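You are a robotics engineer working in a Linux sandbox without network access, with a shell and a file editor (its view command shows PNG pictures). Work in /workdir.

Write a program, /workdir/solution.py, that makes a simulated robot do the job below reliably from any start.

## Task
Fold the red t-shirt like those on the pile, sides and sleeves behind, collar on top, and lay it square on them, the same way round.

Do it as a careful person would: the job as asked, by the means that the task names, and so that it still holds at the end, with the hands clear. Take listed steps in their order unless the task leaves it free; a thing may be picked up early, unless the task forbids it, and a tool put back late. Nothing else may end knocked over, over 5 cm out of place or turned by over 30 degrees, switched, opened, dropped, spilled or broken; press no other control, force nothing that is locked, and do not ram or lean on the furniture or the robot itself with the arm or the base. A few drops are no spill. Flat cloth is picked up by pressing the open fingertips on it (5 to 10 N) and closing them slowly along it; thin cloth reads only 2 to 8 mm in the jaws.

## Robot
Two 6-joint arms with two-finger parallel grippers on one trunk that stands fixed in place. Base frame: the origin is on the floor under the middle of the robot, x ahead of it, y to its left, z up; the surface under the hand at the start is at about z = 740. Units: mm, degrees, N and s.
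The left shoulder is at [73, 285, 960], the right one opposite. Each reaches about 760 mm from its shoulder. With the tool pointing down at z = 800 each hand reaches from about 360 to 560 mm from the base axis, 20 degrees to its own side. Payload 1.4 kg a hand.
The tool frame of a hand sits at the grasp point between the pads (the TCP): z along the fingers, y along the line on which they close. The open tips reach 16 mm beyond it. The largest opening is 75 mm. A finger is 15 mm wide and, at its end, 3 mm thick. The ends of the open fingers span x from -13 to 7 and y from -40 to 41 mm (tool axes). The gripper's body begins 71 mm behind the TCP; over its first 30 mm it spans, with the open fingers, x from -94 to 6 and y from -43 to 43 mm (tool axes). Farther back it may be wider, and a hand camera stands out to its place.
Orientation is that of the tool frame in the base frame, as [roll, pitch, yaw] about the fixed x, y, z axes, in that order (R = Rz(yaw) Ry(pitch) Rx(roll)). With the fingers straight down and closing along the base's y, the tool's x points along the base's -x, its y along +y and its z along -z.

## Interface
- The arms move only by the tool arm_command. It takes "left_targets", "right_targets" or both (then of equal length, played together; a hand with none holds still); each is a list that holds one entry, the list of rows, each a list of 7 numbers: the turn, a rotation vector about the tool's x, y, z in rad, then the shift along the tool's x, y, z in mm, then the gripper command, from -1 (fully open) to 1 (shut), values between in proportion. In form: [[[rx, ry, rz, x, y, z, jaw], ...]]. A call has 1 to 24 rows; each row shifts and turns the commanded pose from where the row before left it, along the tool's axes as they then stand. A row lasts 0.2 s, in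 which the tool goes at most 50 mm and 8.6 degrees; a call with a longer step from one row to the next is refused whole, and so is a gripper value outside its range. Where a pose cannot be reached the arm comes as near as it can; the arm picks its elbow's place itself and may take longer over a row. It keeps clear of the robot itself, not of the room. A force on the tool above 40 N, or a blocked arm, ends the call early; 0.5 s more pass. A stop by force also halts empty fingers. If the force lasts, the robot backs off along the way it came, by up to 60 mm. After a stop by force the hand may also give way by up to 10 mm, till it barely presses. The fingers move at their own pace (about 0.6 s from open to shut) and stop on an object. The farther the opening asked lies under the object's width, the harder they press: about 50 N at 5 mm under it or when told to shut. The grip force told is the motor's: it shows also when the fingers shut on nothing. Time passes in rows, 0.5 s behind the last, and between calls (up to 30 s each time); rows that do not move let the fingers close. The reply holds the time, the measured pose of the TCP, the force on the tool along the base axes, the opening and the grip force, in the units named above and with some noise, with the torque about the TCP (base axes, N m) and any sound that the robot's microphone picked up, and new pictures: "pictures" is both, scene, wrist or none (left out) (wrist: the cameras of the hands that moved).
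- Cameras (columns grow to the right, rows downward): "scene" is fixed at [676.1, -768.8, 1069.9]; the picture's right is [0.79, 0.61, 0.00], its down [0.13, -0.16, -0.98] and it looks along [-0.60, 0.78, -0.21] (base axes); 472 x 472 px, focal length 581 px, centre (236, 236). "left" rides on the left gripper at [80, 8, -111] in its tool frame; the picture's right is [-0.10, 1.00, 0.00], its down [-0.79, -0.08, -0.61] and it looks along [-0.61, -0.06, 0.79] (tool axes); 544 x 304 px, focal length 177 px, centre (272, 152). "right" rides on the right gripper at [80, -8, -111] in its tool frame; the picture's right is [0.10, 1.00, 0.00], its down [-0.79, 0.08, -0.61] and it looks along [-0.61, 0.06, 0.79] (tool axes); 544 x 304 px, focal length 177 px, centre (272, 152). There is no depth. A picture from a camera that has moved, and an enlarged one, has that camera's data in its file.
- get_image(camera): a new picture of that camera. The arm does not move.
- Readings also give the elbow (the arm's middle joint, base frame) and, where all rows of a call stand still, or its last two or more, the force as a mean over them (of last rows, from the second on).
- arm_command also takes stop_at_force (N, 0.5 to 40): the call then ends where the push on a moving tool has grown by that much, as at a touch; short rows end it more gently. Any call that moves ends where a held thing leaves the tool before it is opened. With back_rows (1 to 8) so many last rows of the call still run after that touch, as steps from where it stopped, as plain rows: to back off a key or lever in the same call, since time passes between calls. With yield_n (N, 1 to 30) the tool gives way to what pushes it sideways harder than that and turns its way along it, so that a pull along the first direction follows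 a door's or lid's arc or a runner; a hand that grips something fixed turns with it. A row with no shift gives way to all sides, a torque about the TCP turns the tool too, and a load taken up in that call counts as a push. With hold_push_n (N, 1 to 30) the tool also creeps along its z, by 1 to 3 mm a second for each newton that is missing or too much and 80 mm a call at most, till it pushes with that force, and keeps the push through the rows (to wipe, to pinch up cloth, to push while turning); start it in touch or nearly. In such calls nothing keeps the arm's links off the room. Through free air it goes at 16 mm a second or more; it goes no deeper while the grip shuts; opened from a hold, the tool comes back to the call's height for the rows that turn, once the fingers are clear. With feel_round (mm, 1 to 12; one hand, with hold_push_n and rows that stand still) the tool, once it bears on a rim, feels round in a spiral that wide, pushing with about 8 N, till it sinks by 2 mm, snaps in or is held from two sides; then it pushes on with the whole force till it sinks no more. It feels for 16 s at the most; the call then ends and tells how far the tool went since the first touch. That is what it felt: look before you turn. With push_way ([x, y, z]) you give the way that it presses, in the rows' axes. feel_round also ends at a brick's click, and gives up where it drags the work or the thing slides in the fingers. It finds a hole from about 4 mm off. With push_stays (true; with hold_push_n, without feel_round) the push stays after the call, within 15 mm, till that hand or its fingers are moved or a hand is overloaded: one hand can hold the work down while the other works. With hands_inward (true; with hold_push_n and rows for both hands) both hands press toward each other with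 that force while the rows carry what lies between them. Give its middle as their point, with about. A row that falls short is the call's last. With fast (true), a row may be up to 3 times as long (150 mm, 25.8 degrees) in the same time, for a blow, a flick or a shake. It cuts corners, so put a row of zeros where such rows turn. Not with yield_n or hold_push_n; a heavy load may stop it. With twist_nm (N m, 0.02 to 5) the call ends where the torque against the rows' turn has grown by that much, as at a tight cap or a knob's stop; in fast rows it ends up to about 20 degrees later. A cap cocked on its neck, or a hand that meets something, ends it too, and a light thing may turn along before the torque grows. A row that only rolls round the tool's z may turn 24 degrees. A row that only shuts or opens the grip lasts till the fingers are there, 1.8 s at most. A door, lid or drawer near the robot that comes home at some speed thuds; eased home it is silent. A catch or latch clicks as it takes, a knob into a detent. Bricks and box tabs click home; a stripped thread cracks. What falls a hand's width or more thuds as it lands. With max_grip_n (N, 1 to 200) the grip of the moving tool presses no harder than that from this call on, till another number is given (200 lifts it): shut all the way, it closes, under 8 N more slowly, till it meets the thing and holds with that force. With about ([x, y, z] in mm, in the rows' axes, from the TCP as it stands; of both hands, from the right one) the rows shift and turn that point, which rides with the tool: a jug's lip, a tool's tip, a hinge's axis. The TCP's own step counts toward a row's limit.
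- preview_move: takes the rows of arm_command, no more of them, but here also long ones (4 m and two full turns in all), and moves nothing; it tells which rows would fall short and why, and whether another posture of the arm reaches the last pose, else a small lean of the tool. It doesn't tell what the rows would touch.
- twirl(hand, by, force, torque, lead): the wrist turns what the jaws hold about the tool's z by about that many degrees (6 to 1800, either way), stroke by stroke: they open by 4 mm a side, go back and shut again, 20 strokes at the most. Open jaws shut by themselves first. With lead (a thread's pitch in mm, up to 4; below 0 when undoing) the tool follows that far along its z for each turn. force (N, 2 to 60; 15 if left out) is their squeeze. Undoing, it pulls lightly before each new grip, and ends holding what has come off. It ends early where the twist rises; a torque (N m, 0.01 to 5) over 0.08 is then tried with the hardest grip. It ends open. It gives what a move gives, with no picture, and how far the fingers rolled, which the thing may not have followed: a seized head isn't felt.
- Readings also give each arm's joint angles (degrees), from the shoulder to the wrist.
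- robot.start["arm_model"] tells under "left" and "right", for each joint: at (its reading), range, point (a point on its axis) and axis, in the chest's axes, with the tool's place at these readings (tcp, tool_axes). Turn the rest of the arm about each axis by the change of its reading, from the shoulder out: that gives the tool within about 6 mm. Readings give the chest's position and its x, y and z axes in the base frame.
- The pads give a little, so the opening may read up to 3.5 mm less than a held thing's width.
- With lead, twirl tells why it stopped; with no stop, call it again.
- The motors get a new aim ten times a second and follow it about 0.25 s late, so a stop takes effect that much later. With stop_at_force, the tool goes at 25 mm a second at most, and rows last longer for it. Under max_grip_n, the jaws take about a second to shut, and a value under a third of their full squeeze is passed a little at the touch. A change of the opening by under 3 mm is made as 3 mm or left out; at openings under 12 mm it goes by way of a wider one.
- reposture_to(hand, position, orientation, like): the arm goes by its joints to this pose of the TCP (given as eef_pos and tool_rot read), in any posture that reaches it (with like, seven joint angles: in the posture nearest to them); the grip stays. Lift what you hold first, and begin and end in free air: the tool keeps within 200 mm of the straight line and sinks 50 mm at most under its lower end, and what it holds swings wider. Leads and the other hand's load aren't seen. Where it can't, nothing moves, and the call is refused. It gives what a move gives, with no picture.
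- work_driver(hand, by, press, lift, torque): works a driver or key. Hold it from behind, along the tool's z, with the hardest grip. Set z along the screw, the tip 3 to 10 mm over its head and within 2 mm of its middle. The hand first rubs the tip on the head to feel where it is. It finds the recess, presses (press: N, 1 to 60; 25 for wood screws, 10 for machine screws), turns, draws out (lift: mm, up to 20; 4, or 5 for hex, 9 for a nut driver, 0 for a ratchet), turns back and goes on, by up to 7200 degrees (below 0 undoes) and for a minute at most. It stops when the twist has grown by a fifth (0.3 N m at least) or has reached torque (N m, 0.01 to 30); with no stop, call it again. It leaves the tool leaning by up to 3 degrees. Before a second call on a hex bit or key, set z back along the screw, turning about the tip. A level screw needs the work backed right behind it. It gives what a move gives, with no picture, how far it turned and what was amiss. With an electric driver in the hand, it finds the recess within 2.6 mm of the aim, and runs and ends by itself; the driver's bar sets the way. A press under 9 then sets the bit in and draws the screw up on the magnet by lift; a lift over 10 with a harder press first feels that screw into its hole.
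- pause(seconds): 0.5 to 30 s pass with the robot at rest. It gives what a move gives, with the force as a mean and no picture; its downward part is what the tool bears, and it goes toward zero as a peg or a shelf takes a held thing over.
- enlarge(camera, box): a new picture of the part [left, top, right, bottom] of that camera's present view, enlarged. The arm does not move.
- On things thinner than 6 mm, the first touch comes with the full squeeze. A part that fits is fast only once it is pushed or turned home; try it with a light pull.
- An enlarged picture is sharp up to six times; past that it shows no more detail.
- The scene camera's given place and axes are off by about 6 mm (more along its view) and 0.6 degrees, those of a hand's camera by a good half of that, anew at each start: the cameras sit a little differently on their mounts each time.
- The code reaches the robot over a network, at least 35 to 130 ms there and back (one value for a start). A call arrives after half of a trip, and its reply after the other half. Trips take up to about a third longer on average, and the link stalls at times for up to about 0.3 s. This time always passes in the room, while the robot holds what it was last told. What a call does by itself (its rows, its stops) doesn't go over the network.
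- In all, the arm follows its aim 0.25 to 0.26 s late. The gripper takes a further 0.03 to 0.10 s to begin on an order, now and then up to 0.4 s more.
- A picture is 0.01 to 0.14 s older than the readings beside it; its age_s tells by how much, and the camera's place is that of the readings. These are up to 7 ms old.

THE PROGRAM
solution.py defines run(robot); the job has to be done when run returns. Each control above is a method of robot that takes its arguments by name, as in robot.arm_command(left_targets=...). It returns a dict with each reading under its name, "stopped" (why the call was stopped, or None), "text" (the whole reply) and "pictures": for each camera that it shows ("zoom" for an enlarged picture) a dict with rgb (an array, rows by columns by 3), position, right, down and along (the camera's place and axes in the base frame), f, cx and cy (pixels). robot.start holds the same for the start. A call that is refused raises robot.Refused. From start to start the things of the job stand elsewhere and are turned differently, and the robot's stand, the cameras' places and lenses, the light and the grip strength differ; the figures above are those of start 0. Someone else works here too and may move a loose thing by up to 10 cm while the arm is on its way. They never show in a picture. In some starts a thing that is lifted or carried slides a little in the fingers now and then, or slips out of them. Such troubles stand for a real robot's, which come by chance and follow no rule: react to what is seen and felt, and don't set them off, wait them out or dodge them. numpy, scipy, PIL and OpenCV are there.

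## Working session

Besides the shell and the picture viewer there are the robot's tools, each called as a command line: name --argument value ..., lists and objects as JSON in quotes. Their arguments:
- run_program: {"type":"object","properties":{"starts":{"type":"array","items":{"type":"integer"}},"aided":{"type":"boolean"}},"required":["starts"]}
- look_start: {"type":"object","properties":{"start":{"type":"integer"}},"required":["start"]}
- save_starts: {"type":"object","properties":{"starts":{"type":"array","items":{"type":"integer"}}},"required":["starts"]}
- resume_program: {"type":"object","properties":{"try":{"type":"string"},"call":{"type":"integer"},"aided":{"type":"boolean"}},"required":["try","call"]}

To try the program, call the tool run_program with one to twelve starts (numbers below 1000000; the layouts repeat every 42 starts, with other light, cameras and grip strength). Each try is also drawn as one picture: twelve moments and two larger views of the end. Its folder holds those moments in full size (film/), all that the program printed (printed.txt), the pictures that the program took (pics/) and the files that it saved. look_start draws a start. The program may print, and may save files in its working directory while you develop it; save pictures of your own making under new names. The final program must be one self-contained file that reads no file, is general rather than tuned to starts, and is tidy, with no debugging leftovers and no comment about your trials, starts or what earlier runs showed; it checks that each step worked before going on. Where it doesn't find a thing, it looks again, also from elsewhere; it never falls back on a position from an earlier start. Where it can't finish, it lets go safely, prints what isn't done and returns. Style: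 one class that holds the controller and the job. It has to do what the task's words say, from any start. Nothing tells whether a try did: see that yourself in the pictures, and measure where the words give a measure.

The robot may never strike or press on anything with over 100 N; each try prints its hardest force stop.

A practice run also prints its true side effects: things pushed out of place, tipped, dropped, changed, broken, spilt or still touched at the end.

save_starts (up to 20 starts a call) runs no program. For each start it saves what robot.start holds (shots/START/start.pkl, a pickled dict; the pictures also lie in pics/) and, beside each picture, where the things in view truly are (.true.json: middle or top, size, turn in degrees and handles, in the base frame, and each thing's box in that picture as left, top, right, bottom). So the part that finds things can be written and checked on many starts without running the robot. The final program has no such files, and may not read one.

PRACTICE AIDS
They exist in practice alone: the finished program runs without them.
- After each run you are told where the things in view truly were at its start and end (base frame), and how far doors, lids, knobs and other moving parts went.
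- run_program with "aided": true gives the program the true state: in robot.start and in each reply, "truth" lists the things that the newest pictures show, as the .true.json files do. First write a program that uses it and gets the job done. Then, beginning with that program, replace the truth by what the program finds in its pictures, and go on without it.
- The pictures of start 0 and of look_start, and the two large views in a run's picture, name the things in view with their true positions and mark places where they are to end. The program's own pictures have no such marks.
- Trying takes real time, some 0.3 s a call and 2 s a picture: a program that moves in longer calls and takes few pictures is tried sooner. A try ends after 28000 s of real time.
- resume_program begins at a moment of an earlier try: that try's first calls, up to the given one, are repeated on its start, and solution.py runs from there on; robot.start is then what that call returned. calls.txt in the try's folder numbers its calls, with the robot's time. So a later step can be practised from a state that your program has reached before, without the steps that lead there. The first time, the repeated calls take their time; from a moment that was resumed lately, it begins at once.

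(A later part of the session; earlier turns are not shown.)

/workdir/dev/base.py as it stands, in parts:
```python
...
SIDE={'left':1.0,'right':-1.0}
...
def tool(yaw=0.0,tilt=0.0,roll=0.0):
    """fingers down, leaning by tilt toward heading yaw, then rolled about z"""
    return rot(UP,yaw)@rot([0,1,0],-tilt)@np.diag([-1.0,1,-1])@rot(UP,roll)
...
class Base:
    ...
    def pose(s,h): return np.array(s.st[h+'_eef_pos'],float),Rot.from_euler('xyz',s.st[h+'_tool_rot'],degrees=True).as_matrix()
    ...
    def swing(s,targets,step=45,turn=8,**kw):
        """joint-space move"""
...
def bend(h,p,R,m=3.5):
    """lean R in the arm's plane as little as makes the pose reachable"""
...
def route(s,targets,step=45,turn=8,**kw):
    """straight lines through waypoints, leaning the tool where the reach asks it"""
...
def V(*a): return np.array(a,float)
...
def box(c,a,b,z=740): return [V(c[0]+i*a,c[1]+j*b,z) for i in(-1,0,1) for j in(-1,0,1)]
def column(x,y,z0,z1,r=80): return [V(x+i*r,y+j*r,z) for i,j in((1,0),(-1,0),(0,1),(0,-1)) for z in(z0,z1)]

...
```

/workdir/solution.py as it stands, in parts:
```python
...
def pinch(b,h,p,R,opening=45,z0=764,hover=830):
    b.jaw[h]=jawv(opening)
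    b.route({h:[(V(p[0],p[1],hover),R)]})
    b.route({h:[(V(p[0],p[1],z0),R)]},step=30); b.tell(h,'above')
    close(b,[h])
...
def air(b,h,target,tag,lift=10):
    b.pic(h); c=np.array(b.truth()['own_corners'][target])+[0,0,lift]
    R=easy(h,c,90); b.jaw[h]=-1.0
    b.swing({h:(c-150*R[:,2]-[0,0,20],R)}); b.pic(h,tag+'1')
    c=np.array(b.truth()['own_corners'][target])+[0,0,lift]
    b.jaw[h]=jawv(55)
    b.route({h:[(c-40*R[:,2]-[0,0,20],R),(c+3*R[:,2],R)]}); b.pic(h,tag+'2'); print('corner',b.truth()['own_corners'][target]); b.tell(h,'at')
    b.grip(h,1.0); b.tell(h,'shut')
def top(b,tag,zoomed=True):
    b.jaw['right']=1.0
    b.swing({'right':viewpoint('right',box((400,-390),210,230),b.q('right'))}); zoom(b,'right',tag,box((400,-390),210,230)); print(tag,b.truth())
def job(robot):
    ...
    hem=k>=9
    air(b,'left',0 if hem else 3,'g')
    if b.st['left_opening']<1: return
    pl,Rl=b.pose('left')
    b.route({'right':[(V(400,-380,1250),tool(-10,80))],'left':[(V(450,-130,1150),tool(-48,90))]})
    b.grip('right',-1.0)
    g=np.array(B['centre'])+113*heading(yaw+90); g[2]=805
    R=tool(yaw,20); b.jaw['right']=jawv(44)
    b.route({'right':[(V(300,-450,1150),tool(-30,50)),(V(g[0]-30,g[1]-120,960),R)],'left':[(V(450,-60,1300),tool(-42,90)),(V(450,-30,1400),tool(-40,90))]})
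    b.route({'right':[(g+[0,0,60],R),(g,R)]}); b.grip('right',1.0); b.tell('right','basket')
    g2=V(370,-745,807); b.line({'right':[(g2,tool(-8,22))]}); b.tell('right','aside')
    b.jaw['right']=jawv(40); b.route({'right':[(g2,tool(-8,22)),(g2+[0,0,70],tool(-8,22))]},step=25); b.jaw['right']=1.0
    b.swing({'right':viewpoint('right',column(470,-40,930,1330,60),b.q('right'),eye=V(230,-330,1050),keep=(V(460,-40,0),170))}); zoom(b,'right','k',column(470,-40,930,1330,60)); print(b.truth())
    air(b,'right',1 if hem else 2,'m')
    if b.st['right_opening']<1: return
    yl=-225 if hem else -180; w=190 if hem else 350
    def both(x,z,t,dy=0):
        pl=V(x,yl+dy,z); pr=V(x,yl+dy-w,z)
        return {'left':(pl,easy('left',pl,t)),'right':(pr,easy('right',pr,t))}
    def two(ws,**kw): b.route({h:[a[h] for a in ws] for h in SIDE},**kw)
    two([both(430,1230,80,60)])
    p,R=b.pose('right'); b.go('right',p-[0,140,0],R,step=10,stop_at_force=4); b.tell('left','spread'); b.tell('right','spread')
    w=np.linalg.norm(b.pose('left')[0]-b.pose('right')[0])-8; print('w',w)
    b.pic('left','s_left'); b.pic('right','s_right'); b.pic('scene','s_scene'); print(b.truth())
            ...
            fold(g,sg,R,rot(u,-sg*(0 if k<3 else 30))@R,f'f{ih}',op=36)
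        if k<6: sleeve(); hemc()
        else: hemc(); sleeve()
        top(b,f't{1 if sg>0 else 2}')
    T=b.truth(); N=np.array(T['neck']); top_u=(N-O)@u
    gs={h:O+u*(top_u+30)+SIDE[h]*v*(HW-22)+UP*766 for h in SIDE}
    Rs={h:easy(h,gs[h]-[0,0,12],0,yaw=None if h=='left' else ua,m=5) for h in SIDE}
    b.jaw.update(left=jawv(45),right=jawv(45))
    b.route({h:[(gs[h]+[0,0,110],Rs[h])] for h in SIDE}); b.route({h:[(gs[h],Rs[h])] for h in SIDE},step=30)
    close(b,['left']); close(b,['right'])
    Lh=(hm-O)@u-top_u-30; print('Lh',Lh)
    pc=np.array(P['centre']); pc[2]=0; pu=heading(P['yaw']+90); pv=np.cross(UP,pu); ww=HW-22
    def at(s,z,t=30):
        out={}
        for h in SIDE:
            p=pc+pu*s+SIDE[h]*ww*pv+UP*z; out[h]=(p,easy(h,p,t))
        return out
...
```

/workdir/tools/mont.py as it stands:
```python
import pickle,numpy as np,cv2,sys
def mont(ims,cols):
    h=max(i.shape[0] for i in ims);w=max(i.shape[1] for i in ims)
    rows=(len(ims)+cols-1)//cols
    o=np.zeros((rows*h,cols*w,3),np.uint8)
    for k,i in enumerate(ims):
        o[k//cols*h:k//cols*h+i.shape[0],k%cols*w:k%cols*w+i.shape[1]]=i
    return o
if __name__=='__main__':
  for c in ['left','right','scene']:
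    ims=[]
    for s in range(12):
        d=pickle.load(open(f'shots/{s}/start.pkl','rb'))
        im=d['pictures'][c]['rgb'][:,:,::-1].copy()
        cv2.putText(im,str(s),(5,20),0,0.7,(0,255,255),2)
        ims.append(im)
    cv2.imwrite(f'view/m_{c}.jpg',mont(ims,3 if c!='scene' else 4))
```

```bash
cd /workdir; cat dev/base.py; cat dev/fake.py; cat /tmp/f.py; ls runs
```

```text
import numpy as np, cv2, pickle, os, time
from scipy.spatial.transform import Rotation as Rot, Slerp
np.set_printoptions(precision=1,suppress=True,linewidth=200)
TABLE=740.0
SIDE={'left':1.0,'right':-1.0}
UP=np.array([0,0,1.0])
def unit(v):
    v=np.asarray(v,float); return v/max(np.linalg.norm(v),1e-9)
def rot(axis,deg): return Rot.from_rotvec(unit(axis)*np.radians(deg)).as_matrix()
def heading(deg): return np.array([np.cos(np.radians(deg)),np.sin(np.radians(deg)),0.0])
def tool(yaw=0.0,tilt=0.0,roll=0.0):
    """fingers down, leaning by tilt toward heading yaw, then rolled about z"""
    return rot(UP,yaw)@rot([0,1,0],-tilt)@np.diag([-1.0,1,-1])@rot(UP,roll)
LO=np.array([-148,-88,2,-88,2,-118.]);HI=np.array([173,118,175,88,178,118.])
L1,L2,L3,L4,OFF,BEND=264.0,252.3,74.0,166.4,44.0,13.76
def foot(h): return np.array([60.0,300*SIDE[h],960.0])
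def fk(h,q):
    s=-SIDE[h]
    a=s*q[0]; r=heading(a)
    d=lambda t: r*np.sin(np.radians(t))+UP*np.cos(np.radians(t))
    sh=foot(h)+20*r; el=sh+L1*d(q[1]); wr=el+L2*d(q[1]+q[2]-BEND); t=q[1]+q[2]+q[3]; w=wr+L3*d(t)
    R=tool(a,180-t)@rot([1,0,0],s*(q[4]-90))@rot(UP,s*q[5])
    return w+R@np.array([OFF,0,L4]),R,(sh,el,wr,w)
def ik(h,p,R):
    s=-SIDE[h]
    w=np.asarray(p,float)-R@np.array([OFF,0,L4])-foot(h)
    a=np.degrees(np.arctan2(w[1],w[0])); r=heading(a)
    z=R[:,2]; t=np.degrees(np.arctan2(z@r,z[2]))
    if t<-60: t+=360
    M=tool(a,180-t).T@R
    q5=np.degrees(np.arctan2(-M[1,2],M[2,2])); q6=np.degrees(np.arctan2(-M[0,1],M[0,0]))
    u=w@r-20-L3*np.sin(np.radians(t)); v=w[2]-L3*np.cos(np.radians(t))
    D=np.hypot(u,v); c=(D*D-L1*L1-L2*L2)/(2*L1*L2)
    if abs(c)>1: return None
    e=np.arccos(c); q2=np.degrees(np.arctan2(u,v)-np.arctan2(L2*np.sin(e),L1+L2*np.cos(e))); q3=np.degrees(e)+BEND
    return np.array([s*a,q2,q3,t-q2-q3,90+s*q5,s*q6])
def margin(h,p,R):
    q=ik(h,p,R)
    if q is None: return -99
    return min((q-LO).min(),(HI-q).min(),q[2]-BEND-12)
def az(h,p): return np.degrees(np.arctan2(p[1]-300*SIDE[h],p[0]-60))
class Base:
    def __init__(s,robot):
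        s.r=robot; s.st=dict(robot.start); s.n=0; s.pics={}
        s.jaw={h:(-1.0 if s.st.get(h+'_opening',75)>60 else 1.0) for h in SIDE}
        s.t0=time.time(); s.tl=s.t0; s.sl=s.st.get('time',0); s.trace=open('trace.txt','w')
        s.start_no=int(os.getcwd().split('start')[-1].split('_')[0])
    def take(s,r):
        s.st.update({k:v for k,v in r.items()}); s.n+=1
        if r.get('stopped'): print('  stopped:',r['stopped'])
        now=time.time(); t=s.truth()
        print(s.n,'sim %.1f (+%.1f) real %.0f (+%.0f)'%(s.st['time'],s.st['time']-s.sl,now-s.t0,now-s.tl),'L',s.st['left_eef_pos'],s.st['left_opening'],'R',s.st['right_eef_pos'],s.st['right_contact_force'],s.st['right_opening'],t and (t['own_corners'],t['neck'],t['lies_open']),file=s.trace,flush=True)
        s.tl=now; s.sl=s.st['time']
        ex=[l for l in r.get('text','').split('\n') if not l.startswith(('left_','right_','chest','time','right joints','left joints','taken')) and 'of its own' not in l]
        if ex: print('     ',ex,file=s.trace,flush=True)
        return r
    def pose(s,h): return np.array(s.st[h+'_eef_pos'],float),Rot.from_euler('xyz',s.st[h+'_tool_rot'],degrees=True).as_matrix()
    def q(s,h): return np.delete(np.array(s.st[h+'_joint angles'],float),2)
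    def play(s,paths,**kw):
        """paths: hand -> list of (p,R,jaw), one per row"""
        n=max(len(v) for v in paths.values()); rows={}
        for h,path in paths.items():
            p0,R0=s.pose(h); out=[]
            path=list(path)+[path[-1]]*(n-len(path))
            for p,R,j in path:
                out.append([*Rot.from_matrix(R0.T@R).as_rotvec(),*(R0.T@(p-p0)),j]); p0,R0=p,R
            rows[h]=np.array(out).tolist(); s.jaw[h]=path[-1][2]
        for i in range(0,n,24):
            r=s.take(s.r.arm_command(**{h+'_targets':[v[i:i+24]] for h,v in rows.items()},**kw))
            if r['stopped']: break
        return r
    def line(s,targets,step=40,turn=8,**kw):
        """targets: hand -> list of (p,R) waypoints (equal counts), straight between"""
        cur={h:s.pose(h) for h in targets}; paths={h:[] for h in targets}
        for k in range(len(next(iter(targets.values())))):
            n=1
            for h in targets:
                p,R=targets[h][k][:2]
                n=max(n,int(np.ceil(np.linalg.norm(p-cur[h][0])/step)),int(np.ceil(np.degrees(Rot.from_matrix(cur[h][1].T@R).magnitude())/turn)))
            for h in targets:
                p,R=targets[h][k][:2]; p=np.asarray(p,float); p0,R0=cur[h]; rv=Rot.from_matrix(R0.T@R).as_rotvec()
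                j=targets[h][k][2] if len(targets[h][k])>2 else (paths[h][-1][2] if paths[h] else s.jaw[h])
                for i in range(1,n+1): paths[h].append((p0+(p-p0)*i/n,R0@Rot.from_rotvec(rv*i/n).as_matrix(),j))
                cur[h]=(p,R)
        for h in paths:
            m=min(margin(h,p,R) for p,R,_ in paths[h])
            if m<0: print('  WARN margin',h,m)
        return s.play(paths,**kw)
    def go(s,h,p,R=None,**kw): return s.line({h:[(np.array(p,float),s.pose(h)[1] if R is None else R)]},**kw)
    def swing(s,targets,step=45,turn=8,**kw):
        """joint-space move"""
        qs={}
        for h,(p,R) in targets.items():
            q1=ik(h,np.array(p,float),R); assert q1 is not None,(h,p)
            if margin(h,p,R)<0: print('  WARN margin',h,q1)
            qs[h]=(ik(h,*s.pose(h)),q1)
            if qs[h][0] is None: qs[h]=(s.q(h),q1)
        n=1
        while True:
            paths={h:[fk(h,a+(b-a)*i/n)[:2]+(s.jaw[h],) for i in range(n+1)] for h,(a,b) in qs.items()}
            if all(np.linalg.norm(a[0]-b[0])<=step and np.degrees(Rot.from_matrix(a[1].T@b[1]).magnitude())<=turn for v in paths.values() for a,b in zip(v,v[1:])): break
            n+=1
        return s.play({h:v[1:] for h,v in paths.items()},**kw)
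    def grip(s,h,j,n=1,**kw):
        p,R=s.pose(h); j0=s.jaw[h]
        return s.play({h:[(p,R,j0+(j-j0)*(i+1)/n) for i in range(n)]},**kw)
    def pic(s,cam,name=None,box=None):
        r=s.r.get_image(camera=cam) if box is None else s.r.enlarge(camera=cam,box=[int(b) for b in box])
        s.take(r); c=dict(r['pictures'][cam if box is None else 'zoom'])
        c['cam']=cam; c['state']={k:v for k,v in s.st.items() if k not in('pictures','text')}
        if name:
            cv2.imwrite(name+'.png',c['rgb'][:,:,::-1]); pickle.dump(c,open(name+'.pkl','wb'))
        return c
    def tell(s,h,tag=''):
        st=s.st; print(tag,h,'t',st['time'],'p',st[h+'_eef_pos'],'r',st[h+'_tool_rot'],'F',st[h+'_contact_force'],'op',st[h+'_opening'],'g',st[h+'_grip_force'],flush=True)
    def truth(s,name='red t-shirt'):
        for t in s.st.get('truth',[]):
            if t['name']==name: return t
def cam_tool(h,eye,look,spin=0.0):
    """tool pose that puts the camera at eye, with the picture's centre toward look"""
    d=unit(np.array(look,float)-eye); yaw=np.degrees(np.arctan2(d[1],d[0])); t=np.degrees(np.arccos(-d[2]))
    R=rot(d,spin)@tool(yaw+3.5*SIDE[h]*0,t-37.6)
    return np.array(eye,float)-R@np.array([80,8*SIDE[h],-110.]),R

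def view_tool(h,eye,look,spin=0.0,up=20.0):
    """tool pose that puts the camera at eye and look in the free upper band of the picture"""
    eye=np.array(eye,float); d=unit(np.array(look,float)-eye); yaw=np.degrees(np.arctan2(d[1],d[0])); t=np.degrees(np.arccos(-d[2]))
    R=rot(d,spin)@tool(yaw,t-37.6+up)
    return eye-R@np.array([80,8*SIDE[h],-110.]),R

def easy(h,p,tilt=0.0,roll=0.0,yaw=None,m=4):
    """orientation at p nearest to the wished lean that the arm reaches"""
    a=az(h,p) if yaw is None else yaw
    for d in np.arange(0,100,2.0):
        for t in (tilt+d,tilt-d):
            R=tool(a,t,roll)
            if margin(h,p,R)>=m: return R
    print('  WARN no easy',h,p); return tool(a,tilt,roll)
def bend(h,p,R,m=3.5):
    """lean R in the arm's plane as little as makes the pose reachable"""
    if margin(h,p,R)>=m: return R
    ax=heading(az(h,p)-90)
    for d in np.arange(1,70,1.0):
        for t in (d,-d):
            Q=rot(ax,t)@R
            if margin(h,p,Q)>=m: return Q
    return R
def route(s,targets,step=45,turn=8,**kw):
    """straight lines through waypoints, leaning the tool where the reach asks it"""
    dense={h:[s.pose(h)] for h in targets}; nw=len(next(iter(targets.values())))
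    cur={h:s.pose(h) for h in targets}
    for k in range(nw):
        n=max(2,int(max(max(np.linalg.norm(targets[h][k][0]-cur[h][0])/10,np.degrees(Rot.from_matrix(cur[h][1].T@targets[h][k][1]).magnitude())/2) for h in targets)))
        for h in targets:
            p,R=targets[h][k]; p=np.asarray(p,float); p0,R0=cur[h]; rv=Rot.from_matrix(R0.T@R).as_rotvec()
            for i in range(1,n+1):
                pi=p0+(p-p0)*i/n; dense[h].append((pi,bend(h,pi,R0@Rot.from_rotvec(rv*i/n).as_matrix())))
            cur[h]=(p,R)
    N=len(dense[h]); cost=np.full(N-1,1e-6)
    for h,d in dense.items():
        P=np.array([a[0] for a in d]); Q=Rot.from_matrix([a[1] for a in d])
        cost=np.maximum(cost,np.maximum(np.linalg.norm(np.diff(P,axis=0),axis=1)/step,np.degrees((Q[:-1].inv()*Q[1:]).magnitude())/turn))
        mm=min(margin(h,*a) for a in d[1:])
        if mm<0: print('  WARN route margin',h,mm)
    T=np.r_[0,np.cumsum(cost)]; ts=np.linspace(0,T[-1],int(np.ceil(T[-1]))+1)[1:]; paths={}
    for h,d in dense.items():
        P=np.array([a[0] for a in d]); Q=Slerp(T,Rot.from_matrix([a[1] for a in d]))(np.minimum(ts,T[-1])).as_matrix()
        paths[h]=[(np.array([np.interp(t,T,P[:,k]) for k in range(3)]),R,s.jaw[h]) for t,R in zip(ts,Q)]
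    return s.play(paths,**kw)
Base.route=route
def V(*a): return np.array(a,float)
def jawv(opening): return 1-2*opening/75

def fk_many(h,q):
    s=-SIDE[h]; a=s*q[:,0]; rad=np.radians
    r=np.stack([np.cos(rad(a)),np.sin(rad(a)),0*a],1)
    d=lambda t: r*np.sin(rad(t))[:,None]+UP*np.cos(rad(t))[:,None]
    t=q[:,1]+q[:,2]+q[:,3]
    w=foot(h)+20*r+L1*d(q[:,1])+L2*d(q[:,1]+q[:,2]-BEND)+L3*d(t)
    R=(Rot.from_euler('ZY',np.stack([a,t],1),degrees=True)*Rot.from_euler('XZ',np.stack([s*(q[:,4]-90),s*q[:,5]],1),degrees=True)).as_matrix()
    return w+R@V(OFF,0,L4),R,w
def cam_axes(h):
    s=SIDE[h]; return np.array([[-0.098*s,0.995,0],[-0.786,-0.077*s,-0.612],[-0.609,-0.06*s,0.791]])
def viewpoint(h,pts,q0=None,zmin=880,normal=UP,keep=None,eye=None):
    """reachable pose from which all pts show clear of the shut fingers, large and square-on"""
    pts=np.asarray(pts,float); rng=np.random.default_rng(0); lo=LO+6; hi=HI-6
    lo[0],hi[0],lo[1],lo[2],lo[4],hi[4]=-95,75,-35,35,35,145
    def score(q):
        p,R,w=fk_many(h,q); c=p+R@V(80,8*SIDE[h],-110)
        D=pts[None]-c[:,None]; X=np.einsum('npi,nij->npj',D,R)@cam_axes(h).T
        z=np.maximum(X[...,2],1); u=177*X[...,0]/z; v=177*X[...,1]/z
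        free=np.minimum(np.minimum(240-abs(u),v+152),np.minimum(70-v,np.maximum(-32-v,0.85*(abs(u)-0.65*(v+32)))))
        dist=np.linalg.norm(D,axis=2)
        sc=np.minimum(free.min(1)-14,0)*0.1
        if eye is None: sc+=np.log(np.maximum((-D@normal)/dist**3,1e-12)).mean(1)+2*((-D@normal)/dist).mean(1)
        else: sc-=np.linalg.norm(c-eye,axis=1)/100
        sc-=0.05*np.maximum(zmin-np.minimum(p[:,2],c[:,2]-20),0)
        sc-=0.05*np.maximum(150-np.minimum(p[:,0],c[:,0]),0)
        if keep is not None: sc-=0.05*np.maximum(keep[1]-np.linalg.norm((p-keep[0])[:,:2],axis=1),0)
        if q0 is not None: sc-=0.002*np.abs(q-q0).max(1)
        return sc
    q=rng.uniform(lo,hi,(3000,6))
    for sig in (15,10,6,4,2,1):
        q=q[np.argsort(-score(q))[:30]]
        q=np.clip(np.r_[q,np.repeat(q,30,0)+rng.normal(0,sig,(900,6))],lo,hi)
    q=q[np.argmax(score(q))]
    return fk(h,q)[:2]
def box(c,a,b,z=740): return [V(c[0]+i*a,c[1]+j*b,z) for i in(-1,0,1) for j in(-1,0,1)]
def column(x,y,z0,z1,r=80): return [V(x+i*r,y+j*r,z) for i,j in((1,0),(-1,0),(0,1),(0,-1)) for z in(z0,z1)]

def quiet(f):
    def run(robot):
        import contextlib,traceback
        with open('log.txt','w',buffering=1) as o, contextlib.redirect_stdout(o):
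            try: f(robot)
            except Exception: traceback.print_exc(file=o)
    return run
"""kinematic stand-in, to check that a program's moves are reachable and rows legal"""
import sys,os; sys.path.insert(0,'/workdir/dev')
from base import *
import json
class Fake:
    class Refused(Exception): pass
    def __init__(s,n):
        s.start=pickle.load(open(f'/workdir/shots/{n%42}/start.pkl','rb')); T={}
        for c in ['left','right']:
            for t in json.load(open(f'/workdir/shots/{n%42}/pics/000_{c}.true.json'))['things']: T[(t['name'],tuple(t['centre']))]=t
        s.start['truth']=list(T.values()); s.st=dict(s.start); s.hook=None; s.verbose=True
    def arm_command(s,left_targets=None,right_targets=None,**kw):
        k=3 if kw.get('fast') else 1; n=0
        for h,t in (('left',left_targets),('right',right_targets)):
            if t is None: continue
            assert len(t[0])<=24; n=len(t[0])
            p=np.array(s.st[h+'_eef_pos'],float); R=Rot.from_euler('xyz',s.st[h+'_tool_rot'],degrees=True).as_matrix(); worst=99
            for r in t[0]:
                r=np.array(r); assert np.linalg.norm(r[3:6])<=50*k and np.degrees(np.linalg.norm(r[:3]))<=8.6*k and abs(r[6])<=1,r
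                p=p+R@r[3:6]; R=R@Rot.from_rotvec(r[:3]).as_matrix(); worst=min(worst,margin(h,p,R))
            if worst<1: print('FAKE margin',h,worst,p,ik(h,p,R))
            s.st[h+'_eef_pos']=p.round(1).tolist(); s.st[h+'_tool_rot']=Rot.from_matrix(R).as_euler('xyz',degrees=True).round(2).tolist()
            s.st[h+'_opening']=max(4,(1-r[6])*37.5); q=ik(h,p,R)
            if q is not None: s.st[h+'_joint angles']=np.insert(q,2,0).tolist()
        s.st['time']+=0.2*n+0.6
        if s.hook: s.hook(s)
        return dict(s.st,stopped=None)
    def get_image(s,camera): return dict(s.st,stopped=None)
    def enlarge(s,camera,box): return dict(s.st,stopped=None,pictures={'zoom':s.start['pictures'][camera]})
    def pause(s,seconds): s.st['time']+=seconds; return dict(s.st,stopped=None)
import sys,os; sys.path[:0]=['/workdir/dev','/workdir']
from fake import *
import solution
for n in [0,1,5,8,9]:
    os.makedirs(f'/tmp/fk/start{n}',exist_ok=True); os.chdir(f'/tmp/fk/start{n}')
    f=Fake(n)
    def hook(s):
        t=[t for t in s.st['truth'] if t['name']=='red t-shirt'][0]
        if s.st['right_eef_pos'][2]>1300: t['own_corners']=[[540,-160,940],[460,-190,1090],[470,-200,1340],[450,-200,950]]
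        if s.st['left_eef_pos'][2]>1300: t['own_corners']=[[450,-50,1380],[460,-90,1130],[470,-50,940],[450,-50,1050]]
        if s.st['left_eef_pos'][2]<800: t['own_corners']=[[590,-260,742],[590,-530,742],[270,-600,742],[270,-190,742]]; t['neck']=[225,-395,742]; t['lies_open']=.9
    f.hook=hook; print('=====',n); solution.job(f); print(f.st['time'])
002_start1
005_start0
006_start42
007_start126
007_start42
007_start84
008_start0
009_start0
010_start48
010_start49
010_start50
010_start51
010_start52
010_start53
010_start54
010_start55
010_start56
010_start57
010_start58
010_start59
```

View /workdir/start0/pics/000_scene.png

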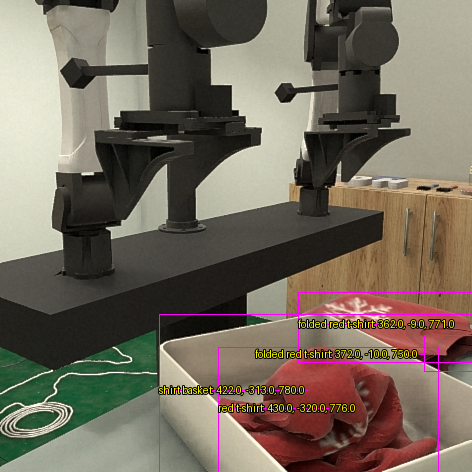

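```bash
cd /workdir; ls runs/010_start54 runs/010_start54/film runs/010_start56 | head -150; cat shots/0/pics/000_left.true.json; cat tools/m.py tools/edges.py
```

```text
runs/010_start54:
a0.pkl
a0.png
a0l.pkl
a0l.png
b0.pkl
b0.png
b1.pkl
b1.png
b2.pkl
b2.png
calls.txt
film
film.png
g0.pkl
g0.png
g1.pkl
g1.png
g2.pkl
g2.png
g3.pkl
g3.png
h0.pkl
h0.png
h0z.pkl
h0z.png
h1.pkl
h1.png
h1z.pkl
h1z.png
h_scene.pkl
h_scene.png
k0.pkl
k0.png
k0z.pkl
k0z.png
k1.pkl
k1.png
k1z.pkl
k1z.png
m0.pkl
m0.png
m1.pkl
m1.png
m2.pkl
m2.png
m3.pkl
m3.png
pics
printed.txt
s_left.pkl
s_left.png
s_right.pkl
s_right.png
s_scene.pkl
s_scene.png
solution.py
t0.pkl
t0.png
t1.pkl
t1.png
trace.txt

runs/010_start54/film:
00_0s.png
01_5s.png
02_17s.png
03_22s.png
04_29s.png
05_38s.png
06_45s.png
07_59s.png
08_64s.png
09_65s.png
10_81s.png
11_84s.png

runs/010_start56:
a0.pkl
a0.png
a0l.pkl
a0l.png
b0.pkl
b0.png
b1.pkl
b1.png
b2.pkl
b2.png
cal_left_00.pkl
cal_left_00.png
cal_left_01.pkl
cal_left_01.png
cal_left_02.pkl
cal_left_02.png
cal_left_03.pkl
cal_left_03.png
cal_left_04.pkl
cal_left_04.png
cal_left_05.pkl
cal_left_05.png
cal_left_06.pkl
cal_left_06.png
cal_left_07.pkl
cal_left_07.png
cal_left_08.pkl
cal_left_08.png
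cal_left_09.pkl
cal_left_09.png
cal_left_10.pkl
cal_left_10.png
cal_left_11.pkl
cal_left_11.png
cal_left_12.pkl
cal_left_12.png
cal_left_13.pkl
cal_left_13.png
cal_left_14.pkl
cal_left_14.png
cal_left_15.pkl
cal_left_15.png
cal_left_16.pkl
cal_left_16.png
cal_left_17.pkl
cal_left_17.png
cal_left_18.pkl
cal_left_18.png
cal_left_19.pkl
cal_left_19.png
cal_left_20.pkl
cal_left_20.png
cal_left_21.pkl
cal_left_21.png
cal_left_22.pkl
cal_left_22.png
cal_left_23.pkl
cal_left_23.png
cal_left_24.pkl
cal_left_24.png
cal_left_25.pkl
cal_left_25.png
cal_right_00.pkl
cal_right_00.png
cal_right_01.pkl
cal_right_01.png
cal_right_02.pkl
cal_right_02.png
cal_right_03.pkl
cal_right_03.png
cal_right_04.pkl
cal_right_04.png
{"time_s": 0.0, "things": [{"name": "red t-shirt", "centre": [430.0, -320.0, 776.0], "corners": [[303.0, -314.0, 752.0], [347.0, -391.0, 746.0], [549.0, -297.0, 747.0], [517.0, -248.0, 748.0]], "top_z": 855.0, "own_corners": [[459.0, -246.0, 745.0], [436.0, -315.0, 745.0], [319.0, -323.0, 745.0], [522.0, -302.0, 745.0]], "lies_open": 0.21, "neck": [373.0, -387.0, 749.0], "box": [98, 106, 197, 195]}, {"name": "folded red t-shirt", "centre": [362.0, -9.0, 771.0], "size": [189.0, 229.0, 21.0], "yaw": -94.0, "tilt": 0, "foot_top_z": [761.0, 782.0], "box": [228, 46, 335, 156]}, {"name": "folded red t-shirt", "centre": [372.0, -10.0, 750.0], "size": [189.0, 229.0, 21.0], "yaw": -97.0, "tilt": 0, "foot_top_z": [738.0, 762.0], "box": [332, 51, 337, 96]}, {"name": "shirt basket", "centre": [422.0, -313.0, 780.0], "size": [300.0, 230.0, 80.0], "yaw": 155.0, "tilt": 0, "foot_top_z": [740.0, 820.0], "box": [46, 73, 213, 206]}]}import sys,cv2,numpy as np,glob
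sys.path.insert(0,'/workdir/tools')
from mont import mont
cols=int(sys.argv[1]); sc=float(sys.argv[2]); ims=[]
for f in sys.argv[3:]:
    im=cv2.imread(f)
    if im is None: continue
    if im.shape[0]==472: im=cv2.resize(im,(304,304),interpolation=cv2.INTER_AREA)
    im=cv2.resize(im,None,fx=sc,fy=sc,interpolation=cv2.INTER_CUBIC if sc>1 else cv2.INTER_AREA)
    cv2.putText(im,'/'.join(f.split('/')[-2:])[:-4],(4,14),0,0.45,(0,255,255),1); ims.append(im)
cv2.imwrite('/workdir/view/m.jpg',mont(ims,cols),[1,88])
import pickle,numpy as np,cv2,sys
sys.path.insert(0,'/workdir/tools')
from mont import mont
def ortho(c,x0,x1,y0,y1,s,z=740):
    X,Y=np.meshgrid(np.arange(x1,x0,-s),np.arange(y1,y0,-s),indexing='ij')
    P=np.stack([X,Y,np.full_like(X,z)],-1)-c['position']
    d=P@c['along']; u=c['cx']+c['f']*(P@c['right'])/d; v=c['cy']+c['f']*(P@c['down'])/d
    u[d<=0]=-9
    return cv2.remap(c['rgb'],u.astype('f4')-.5,v.astype('f4')-.5,cv2.INTER_LINEAR)[:,:,::-1].copy()
if __name__=='__main__':
  ims=[]
  for s in [0,1,2,3,5,9]:
    d=pickle.load(open(f'shots/{s}/start.pkl','rb'))
    for h in ['left','right']:
        im=ortho(d['pictures'][h],50,950,-1100,300,3.)
        for x in range(100,950,100): cv2.line(im,(0,int((950-x)/3)),(999,int((950-x)/3)),(0,255,255),1)
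        for y in range(-1000,300,200): cv2.line(im,(int((300-y)/3),0),(int((300-y)/3),999),(0,255,255),1)
        ims.append(im)
  cv2.imwrite('view/m.jpg',mont(ims,4))
```

```bash
cd /workdir; python3 tools/m.py 3 1 runs/010_start54/{b1,h0z,h1z,k0z,k1z,m2,s_left,s_right,t0,t1}.png runs/010_start54/film/11_84s.png start0/pics/000_left.png
```

```text
(no output)
```

View /workdir/view/m.jpg

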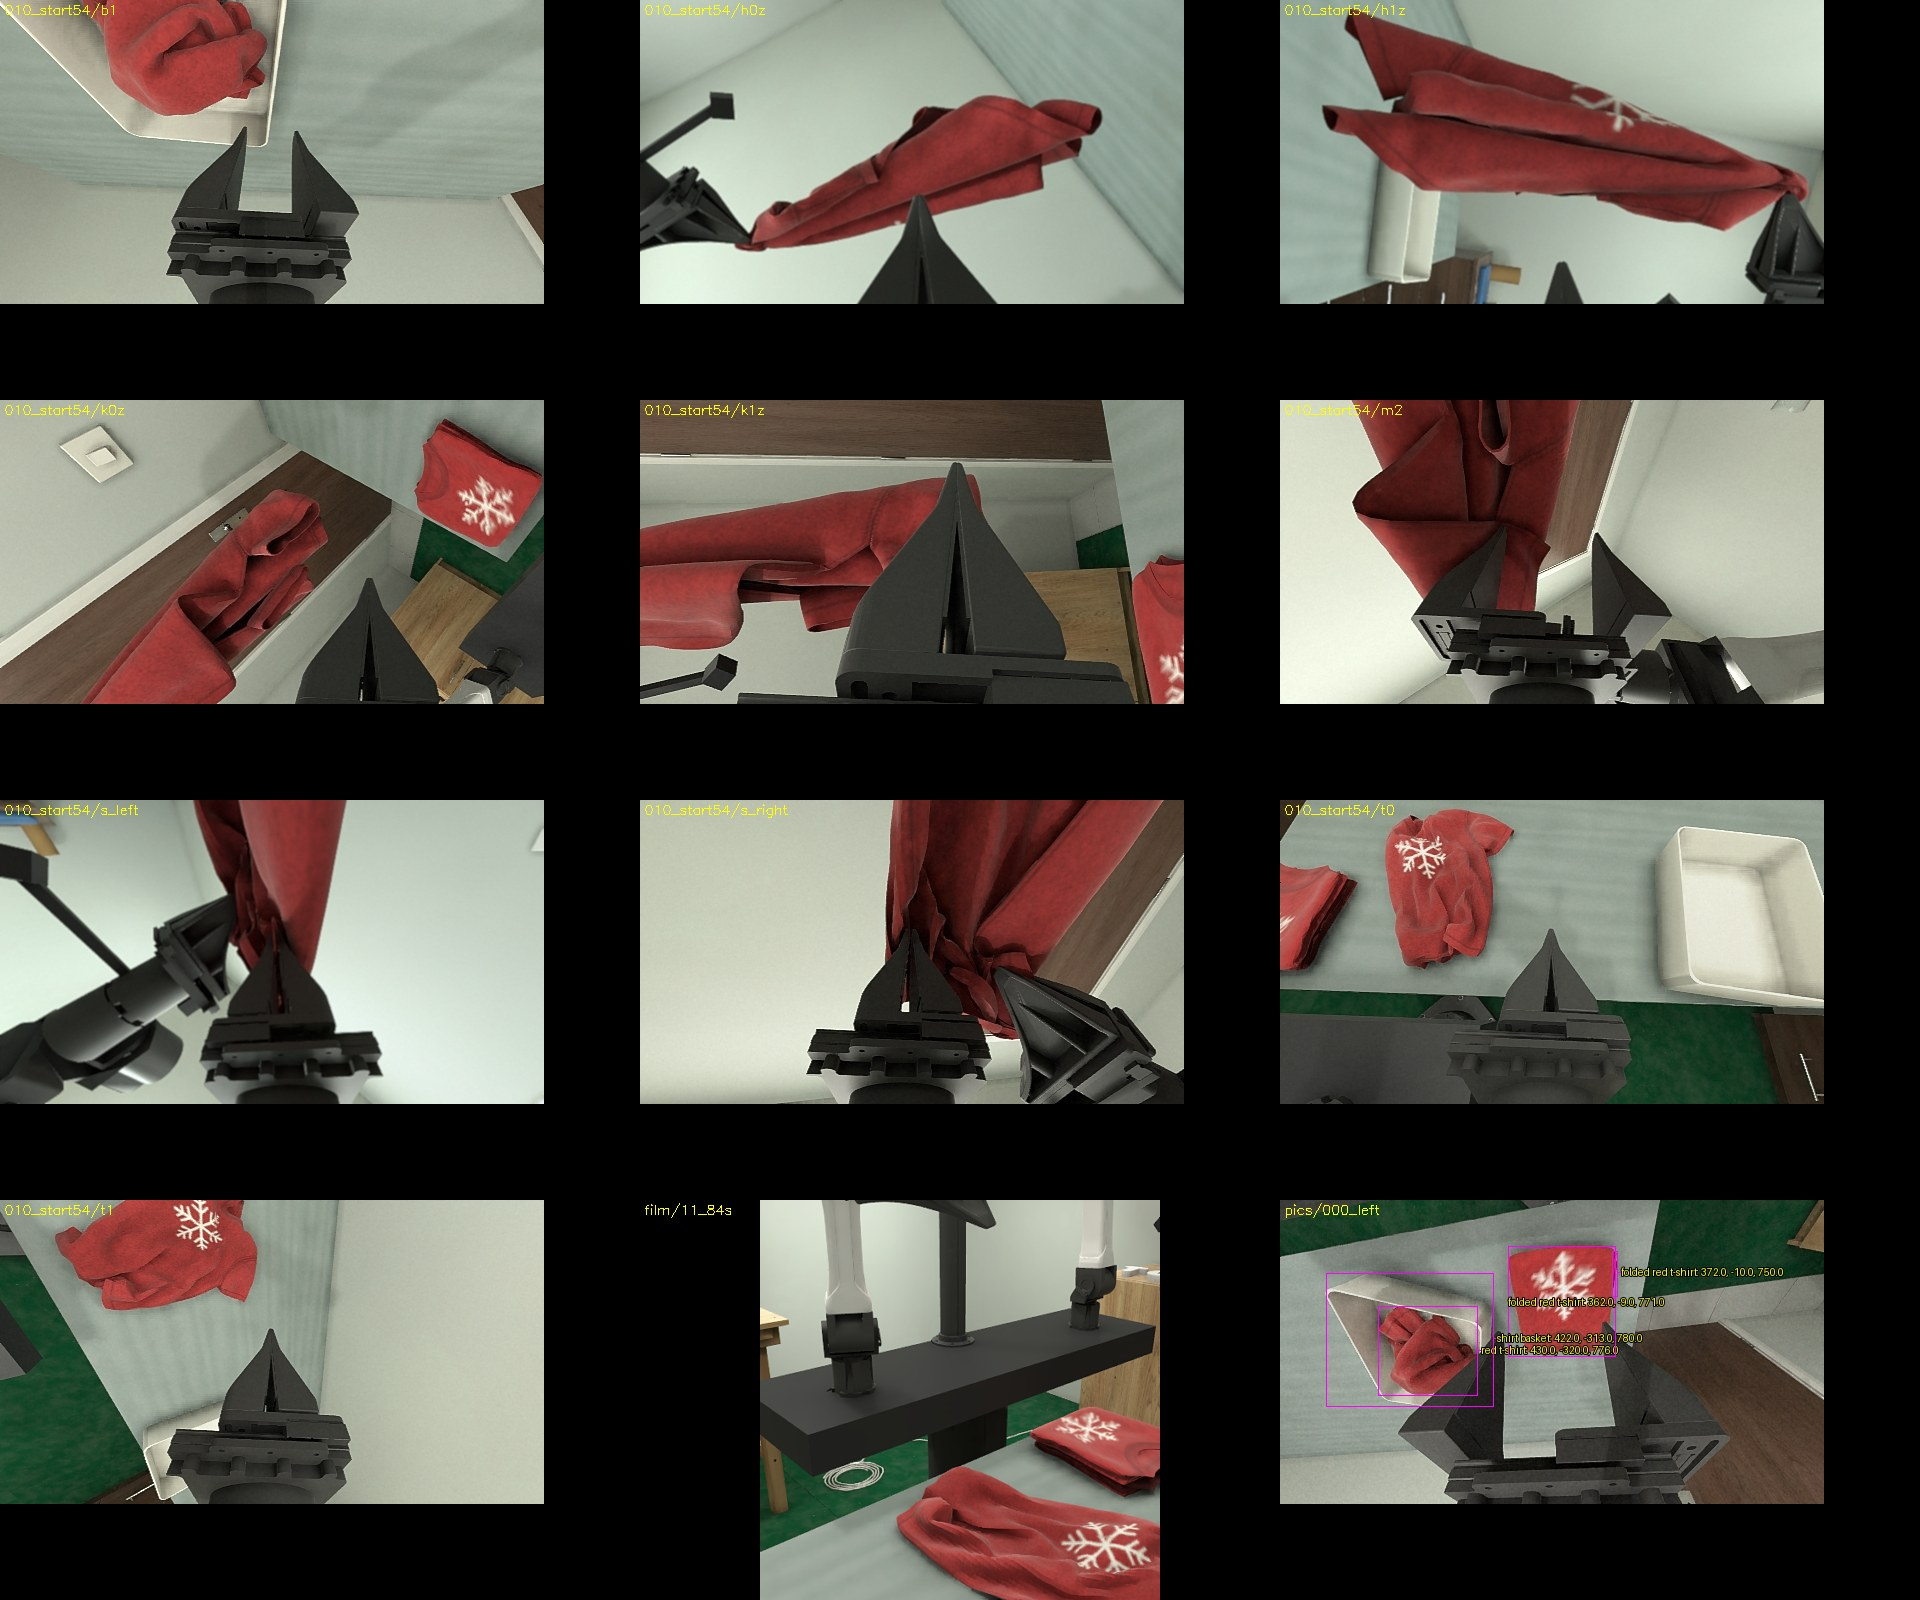

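```bash
cd /workdir; python3 - <<'E'
s=open('solution.py').read()
s=s.replace("""    b.route({h:[(V(p[0],p[1],hover),R)]})
""","""    (b.route({h:[(V(p[0],p[1],hover),R)]}) if b.pose(h)[0][2]<880 else b.swing({h:(V(p[0],p[1],max(hover,860)),R)}))
""")
s=s.replace("b.swing({h:(c-150*R[:,2]-[0,0,20],R)})","pre=c-120*R[:,2]-[0,0,10]; b.swing({h:(pre,bend(h,pre,R))})")
s=s.replace("(V(450,-60,1300),tool(-42,90)),(V(450,-30,1400),tool(-40,90))","(V(460,-40,1300),tool(-40,90)),(V(470,10,1400),tool(-35,90))")
s=s.replace("column(470,-40,930,1330,60)","column(485,0,930,1330,60)").replace("keep=(V(460,-40,0),170)","keep=(V(480,0,0),170)")
s=s.replace("b.route({h:[(gs[h]+[0,0,110],Rs[h])] for h in SIDE});","b.swing({h:(gs[h]+[0,0,110],Rs[h]) for h in SIDE});")
open('solution.py','w').write(s)
E
sed -i 's/\[\[450,-50,1380\],\[460,-90,1130\],\[470,-50,940\],\[450,-50,1050\]\]/[[470,-10,1380],[480,-50,1130],[490,-10,940],[470,-10,1050]]/' /tmp/f.py
python3 /tmp/f.py | grep -E "=====|WARN|FAKE|Error|^[0-9]"
```

```text
===== 0/workdir/dev/base.py:169: UserWarning: Gimbal lock detected. Setting third angle to zero since it is not possible to uniquely determine all angles.
  return s.play(paths,**kw)
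/workdir/dev/base.py:103: UserWarning: Gimbal lock detected. Setting third angle to zero since it is not possible to uniquely determine all angles.
  return s.play({h:v[1:] for h,v in paths.items()},**kw)
/workdir/dev/base.py:106: UserWarning: Gimbal lock detected. Setting third angle to zero since it is not possible to uniquely determine all angles.
  return s.play({h:[(p,R,j0+(j-j0)*(i+1)/n) for i in range(n)]},**kw)
Traceback (most recent call last):
  File "/tmp/f.py", line 12, in <module>
    f.hook=hook; print('=====',n); solution.job(f); print(f.st['time'])
                                   ~~~~~~~~~~~~^^^
  File "/workdir/solution.py", line 109, in job
    b.swing({h:(gs[h]+[0,0,110],Rs[h]) for h in SIDE}); b.route({h:[(gs[h],Rs[h])] for h in SIDE},step=30)
    ~~~~~~~^^^^^^^^^^^^^^^^^^^^^^^^^^^^^^^^^^^^^^^^^^^
  File "/workdir/dev/base.py", line 94, in swing
    q1=ik(h,np.array(p,float),R); assert q1 is not None,(h,p)
                                         ^^^^^^^^^^^^^^
AssertionError: ('left', array([ 255., -329.,  876.]))
```

```bash
cd /workdir; python3 - <<'E'
s=open('solution.py').read()
s=s.replace("yl=-225 if hem else -180;","yl=P['centre'][1]-(190 if hem else 135);")
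s=s.replace("b.swing({h:(gs[h]+[0,0,110],Rs[h]) for h in SIDE});","b.swing({h:(gs[h]+[0,0,110],bend(h,gs[h]+[0,0,110],Rs[h])) for h in SIDE});")
s=s.replace("box((400,-390),210,230)","box((400,-370),210,240)")
open('solution.py','w').write(s)
E
sed -i 's/\[\[590,-260,742\],\[590,-530,742\],\[270,-600,742\],\[270,-190,742\]\]; t\[.neck.\]=\[225,-395,742\]/[[590,-220,742],[590,-490,742],[270,-560,742],[270,-150,742]]; t["neck"]=[225,-355,742]/' /tmp/f.py
python3 -W ignore /tmp/f.py | grep -E "=====|WARN|FAKE|Error|^[0-9]"
```

```text
===== 0
148.79999999999998
===== 1
150.0
===== 5
145.0
===== 8
  WARN margin right [ 7.  68.7 23.9 77.4 91.2  6.9]
FAKE margin right -1.8438965022424778 [ 568. -236.  860.] [ 7.  68.7 23.9 77.4 91.2  6.9]Traceback (most recent call last):
  File "/tmp/f.py", line 12, in <module>
    f.hook=hook; print('=====',n); solution.job(f); print(f.st['time'])
                                   ~~~~~~~~~~~~^^^
  File "/workdir/solution.py", line 103, in job
    else: hemc(); sleeve()
          ~~~~^^
  File "/workdir/solution.py", line 101, in hemc
    fold(g,sg,R,rot(u,-sg*(0 if k<3 else 30))@R,f'f{ih}',op=36)
    ~~~~^^^^^^^^^^^^^^^^^^^^^^^^^^^^^^^^^^^^^^^^^^^^^^^^^^^^^^^
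  File "/workdir/solution.py", line 88, in fold
    pinch(b,'right',g,R0,opening=op,hover=810); b.pic('right',tag+'a')
    ~~~~~^^^^^^^^^^^^^^^^^^^^^^^^^^^^^^^^^^^^^
  File "/workdir/solution.py", line 14, in pinch
    (b.route({h:[(V(p[0],p[1],hover),R)]}) if b.pose(h)[0][2]<880 else b.swing({h:(V(p[0],p[1],max(hover,860)),R)}))
                                                                       ~~~~~~~^^^^^^^^^^^^^^^^^^^^^^^^^^^^^^^^^^^^^
  File "/workdir/dev/base.py", line 94, in swing
    q1=ik(h,np.array(p,float),R); assert q1 is not None,(h,p)
                                         ^^^^^^^^^^^^^^
AssertionError: ('right', array([ 568., -474.,  860.]))
```

```bash
cd /workdir; python3 - <<'E'
s=open('solution.py').read()
s=s.replace("b.swing({h:(V(p[0],p[1],max(hover,860)),R)}))","b.swing({h:(V(p[0],p[1],max(hover,850)),bend(h,V(p[0],p[1],max(hover,850)),R))}))")
open('solution.py','w').write(s)
E
python3 -W ignore /tmp/f.py | grep -E "=====|WARN|FAKE|Error|^[0-9]"
```

```text
===== 0
148.39999999999998
===== 1
149.6
===== 5
144.6
===== 8
148.20000000000005
===== 9
64.60000000000001
```

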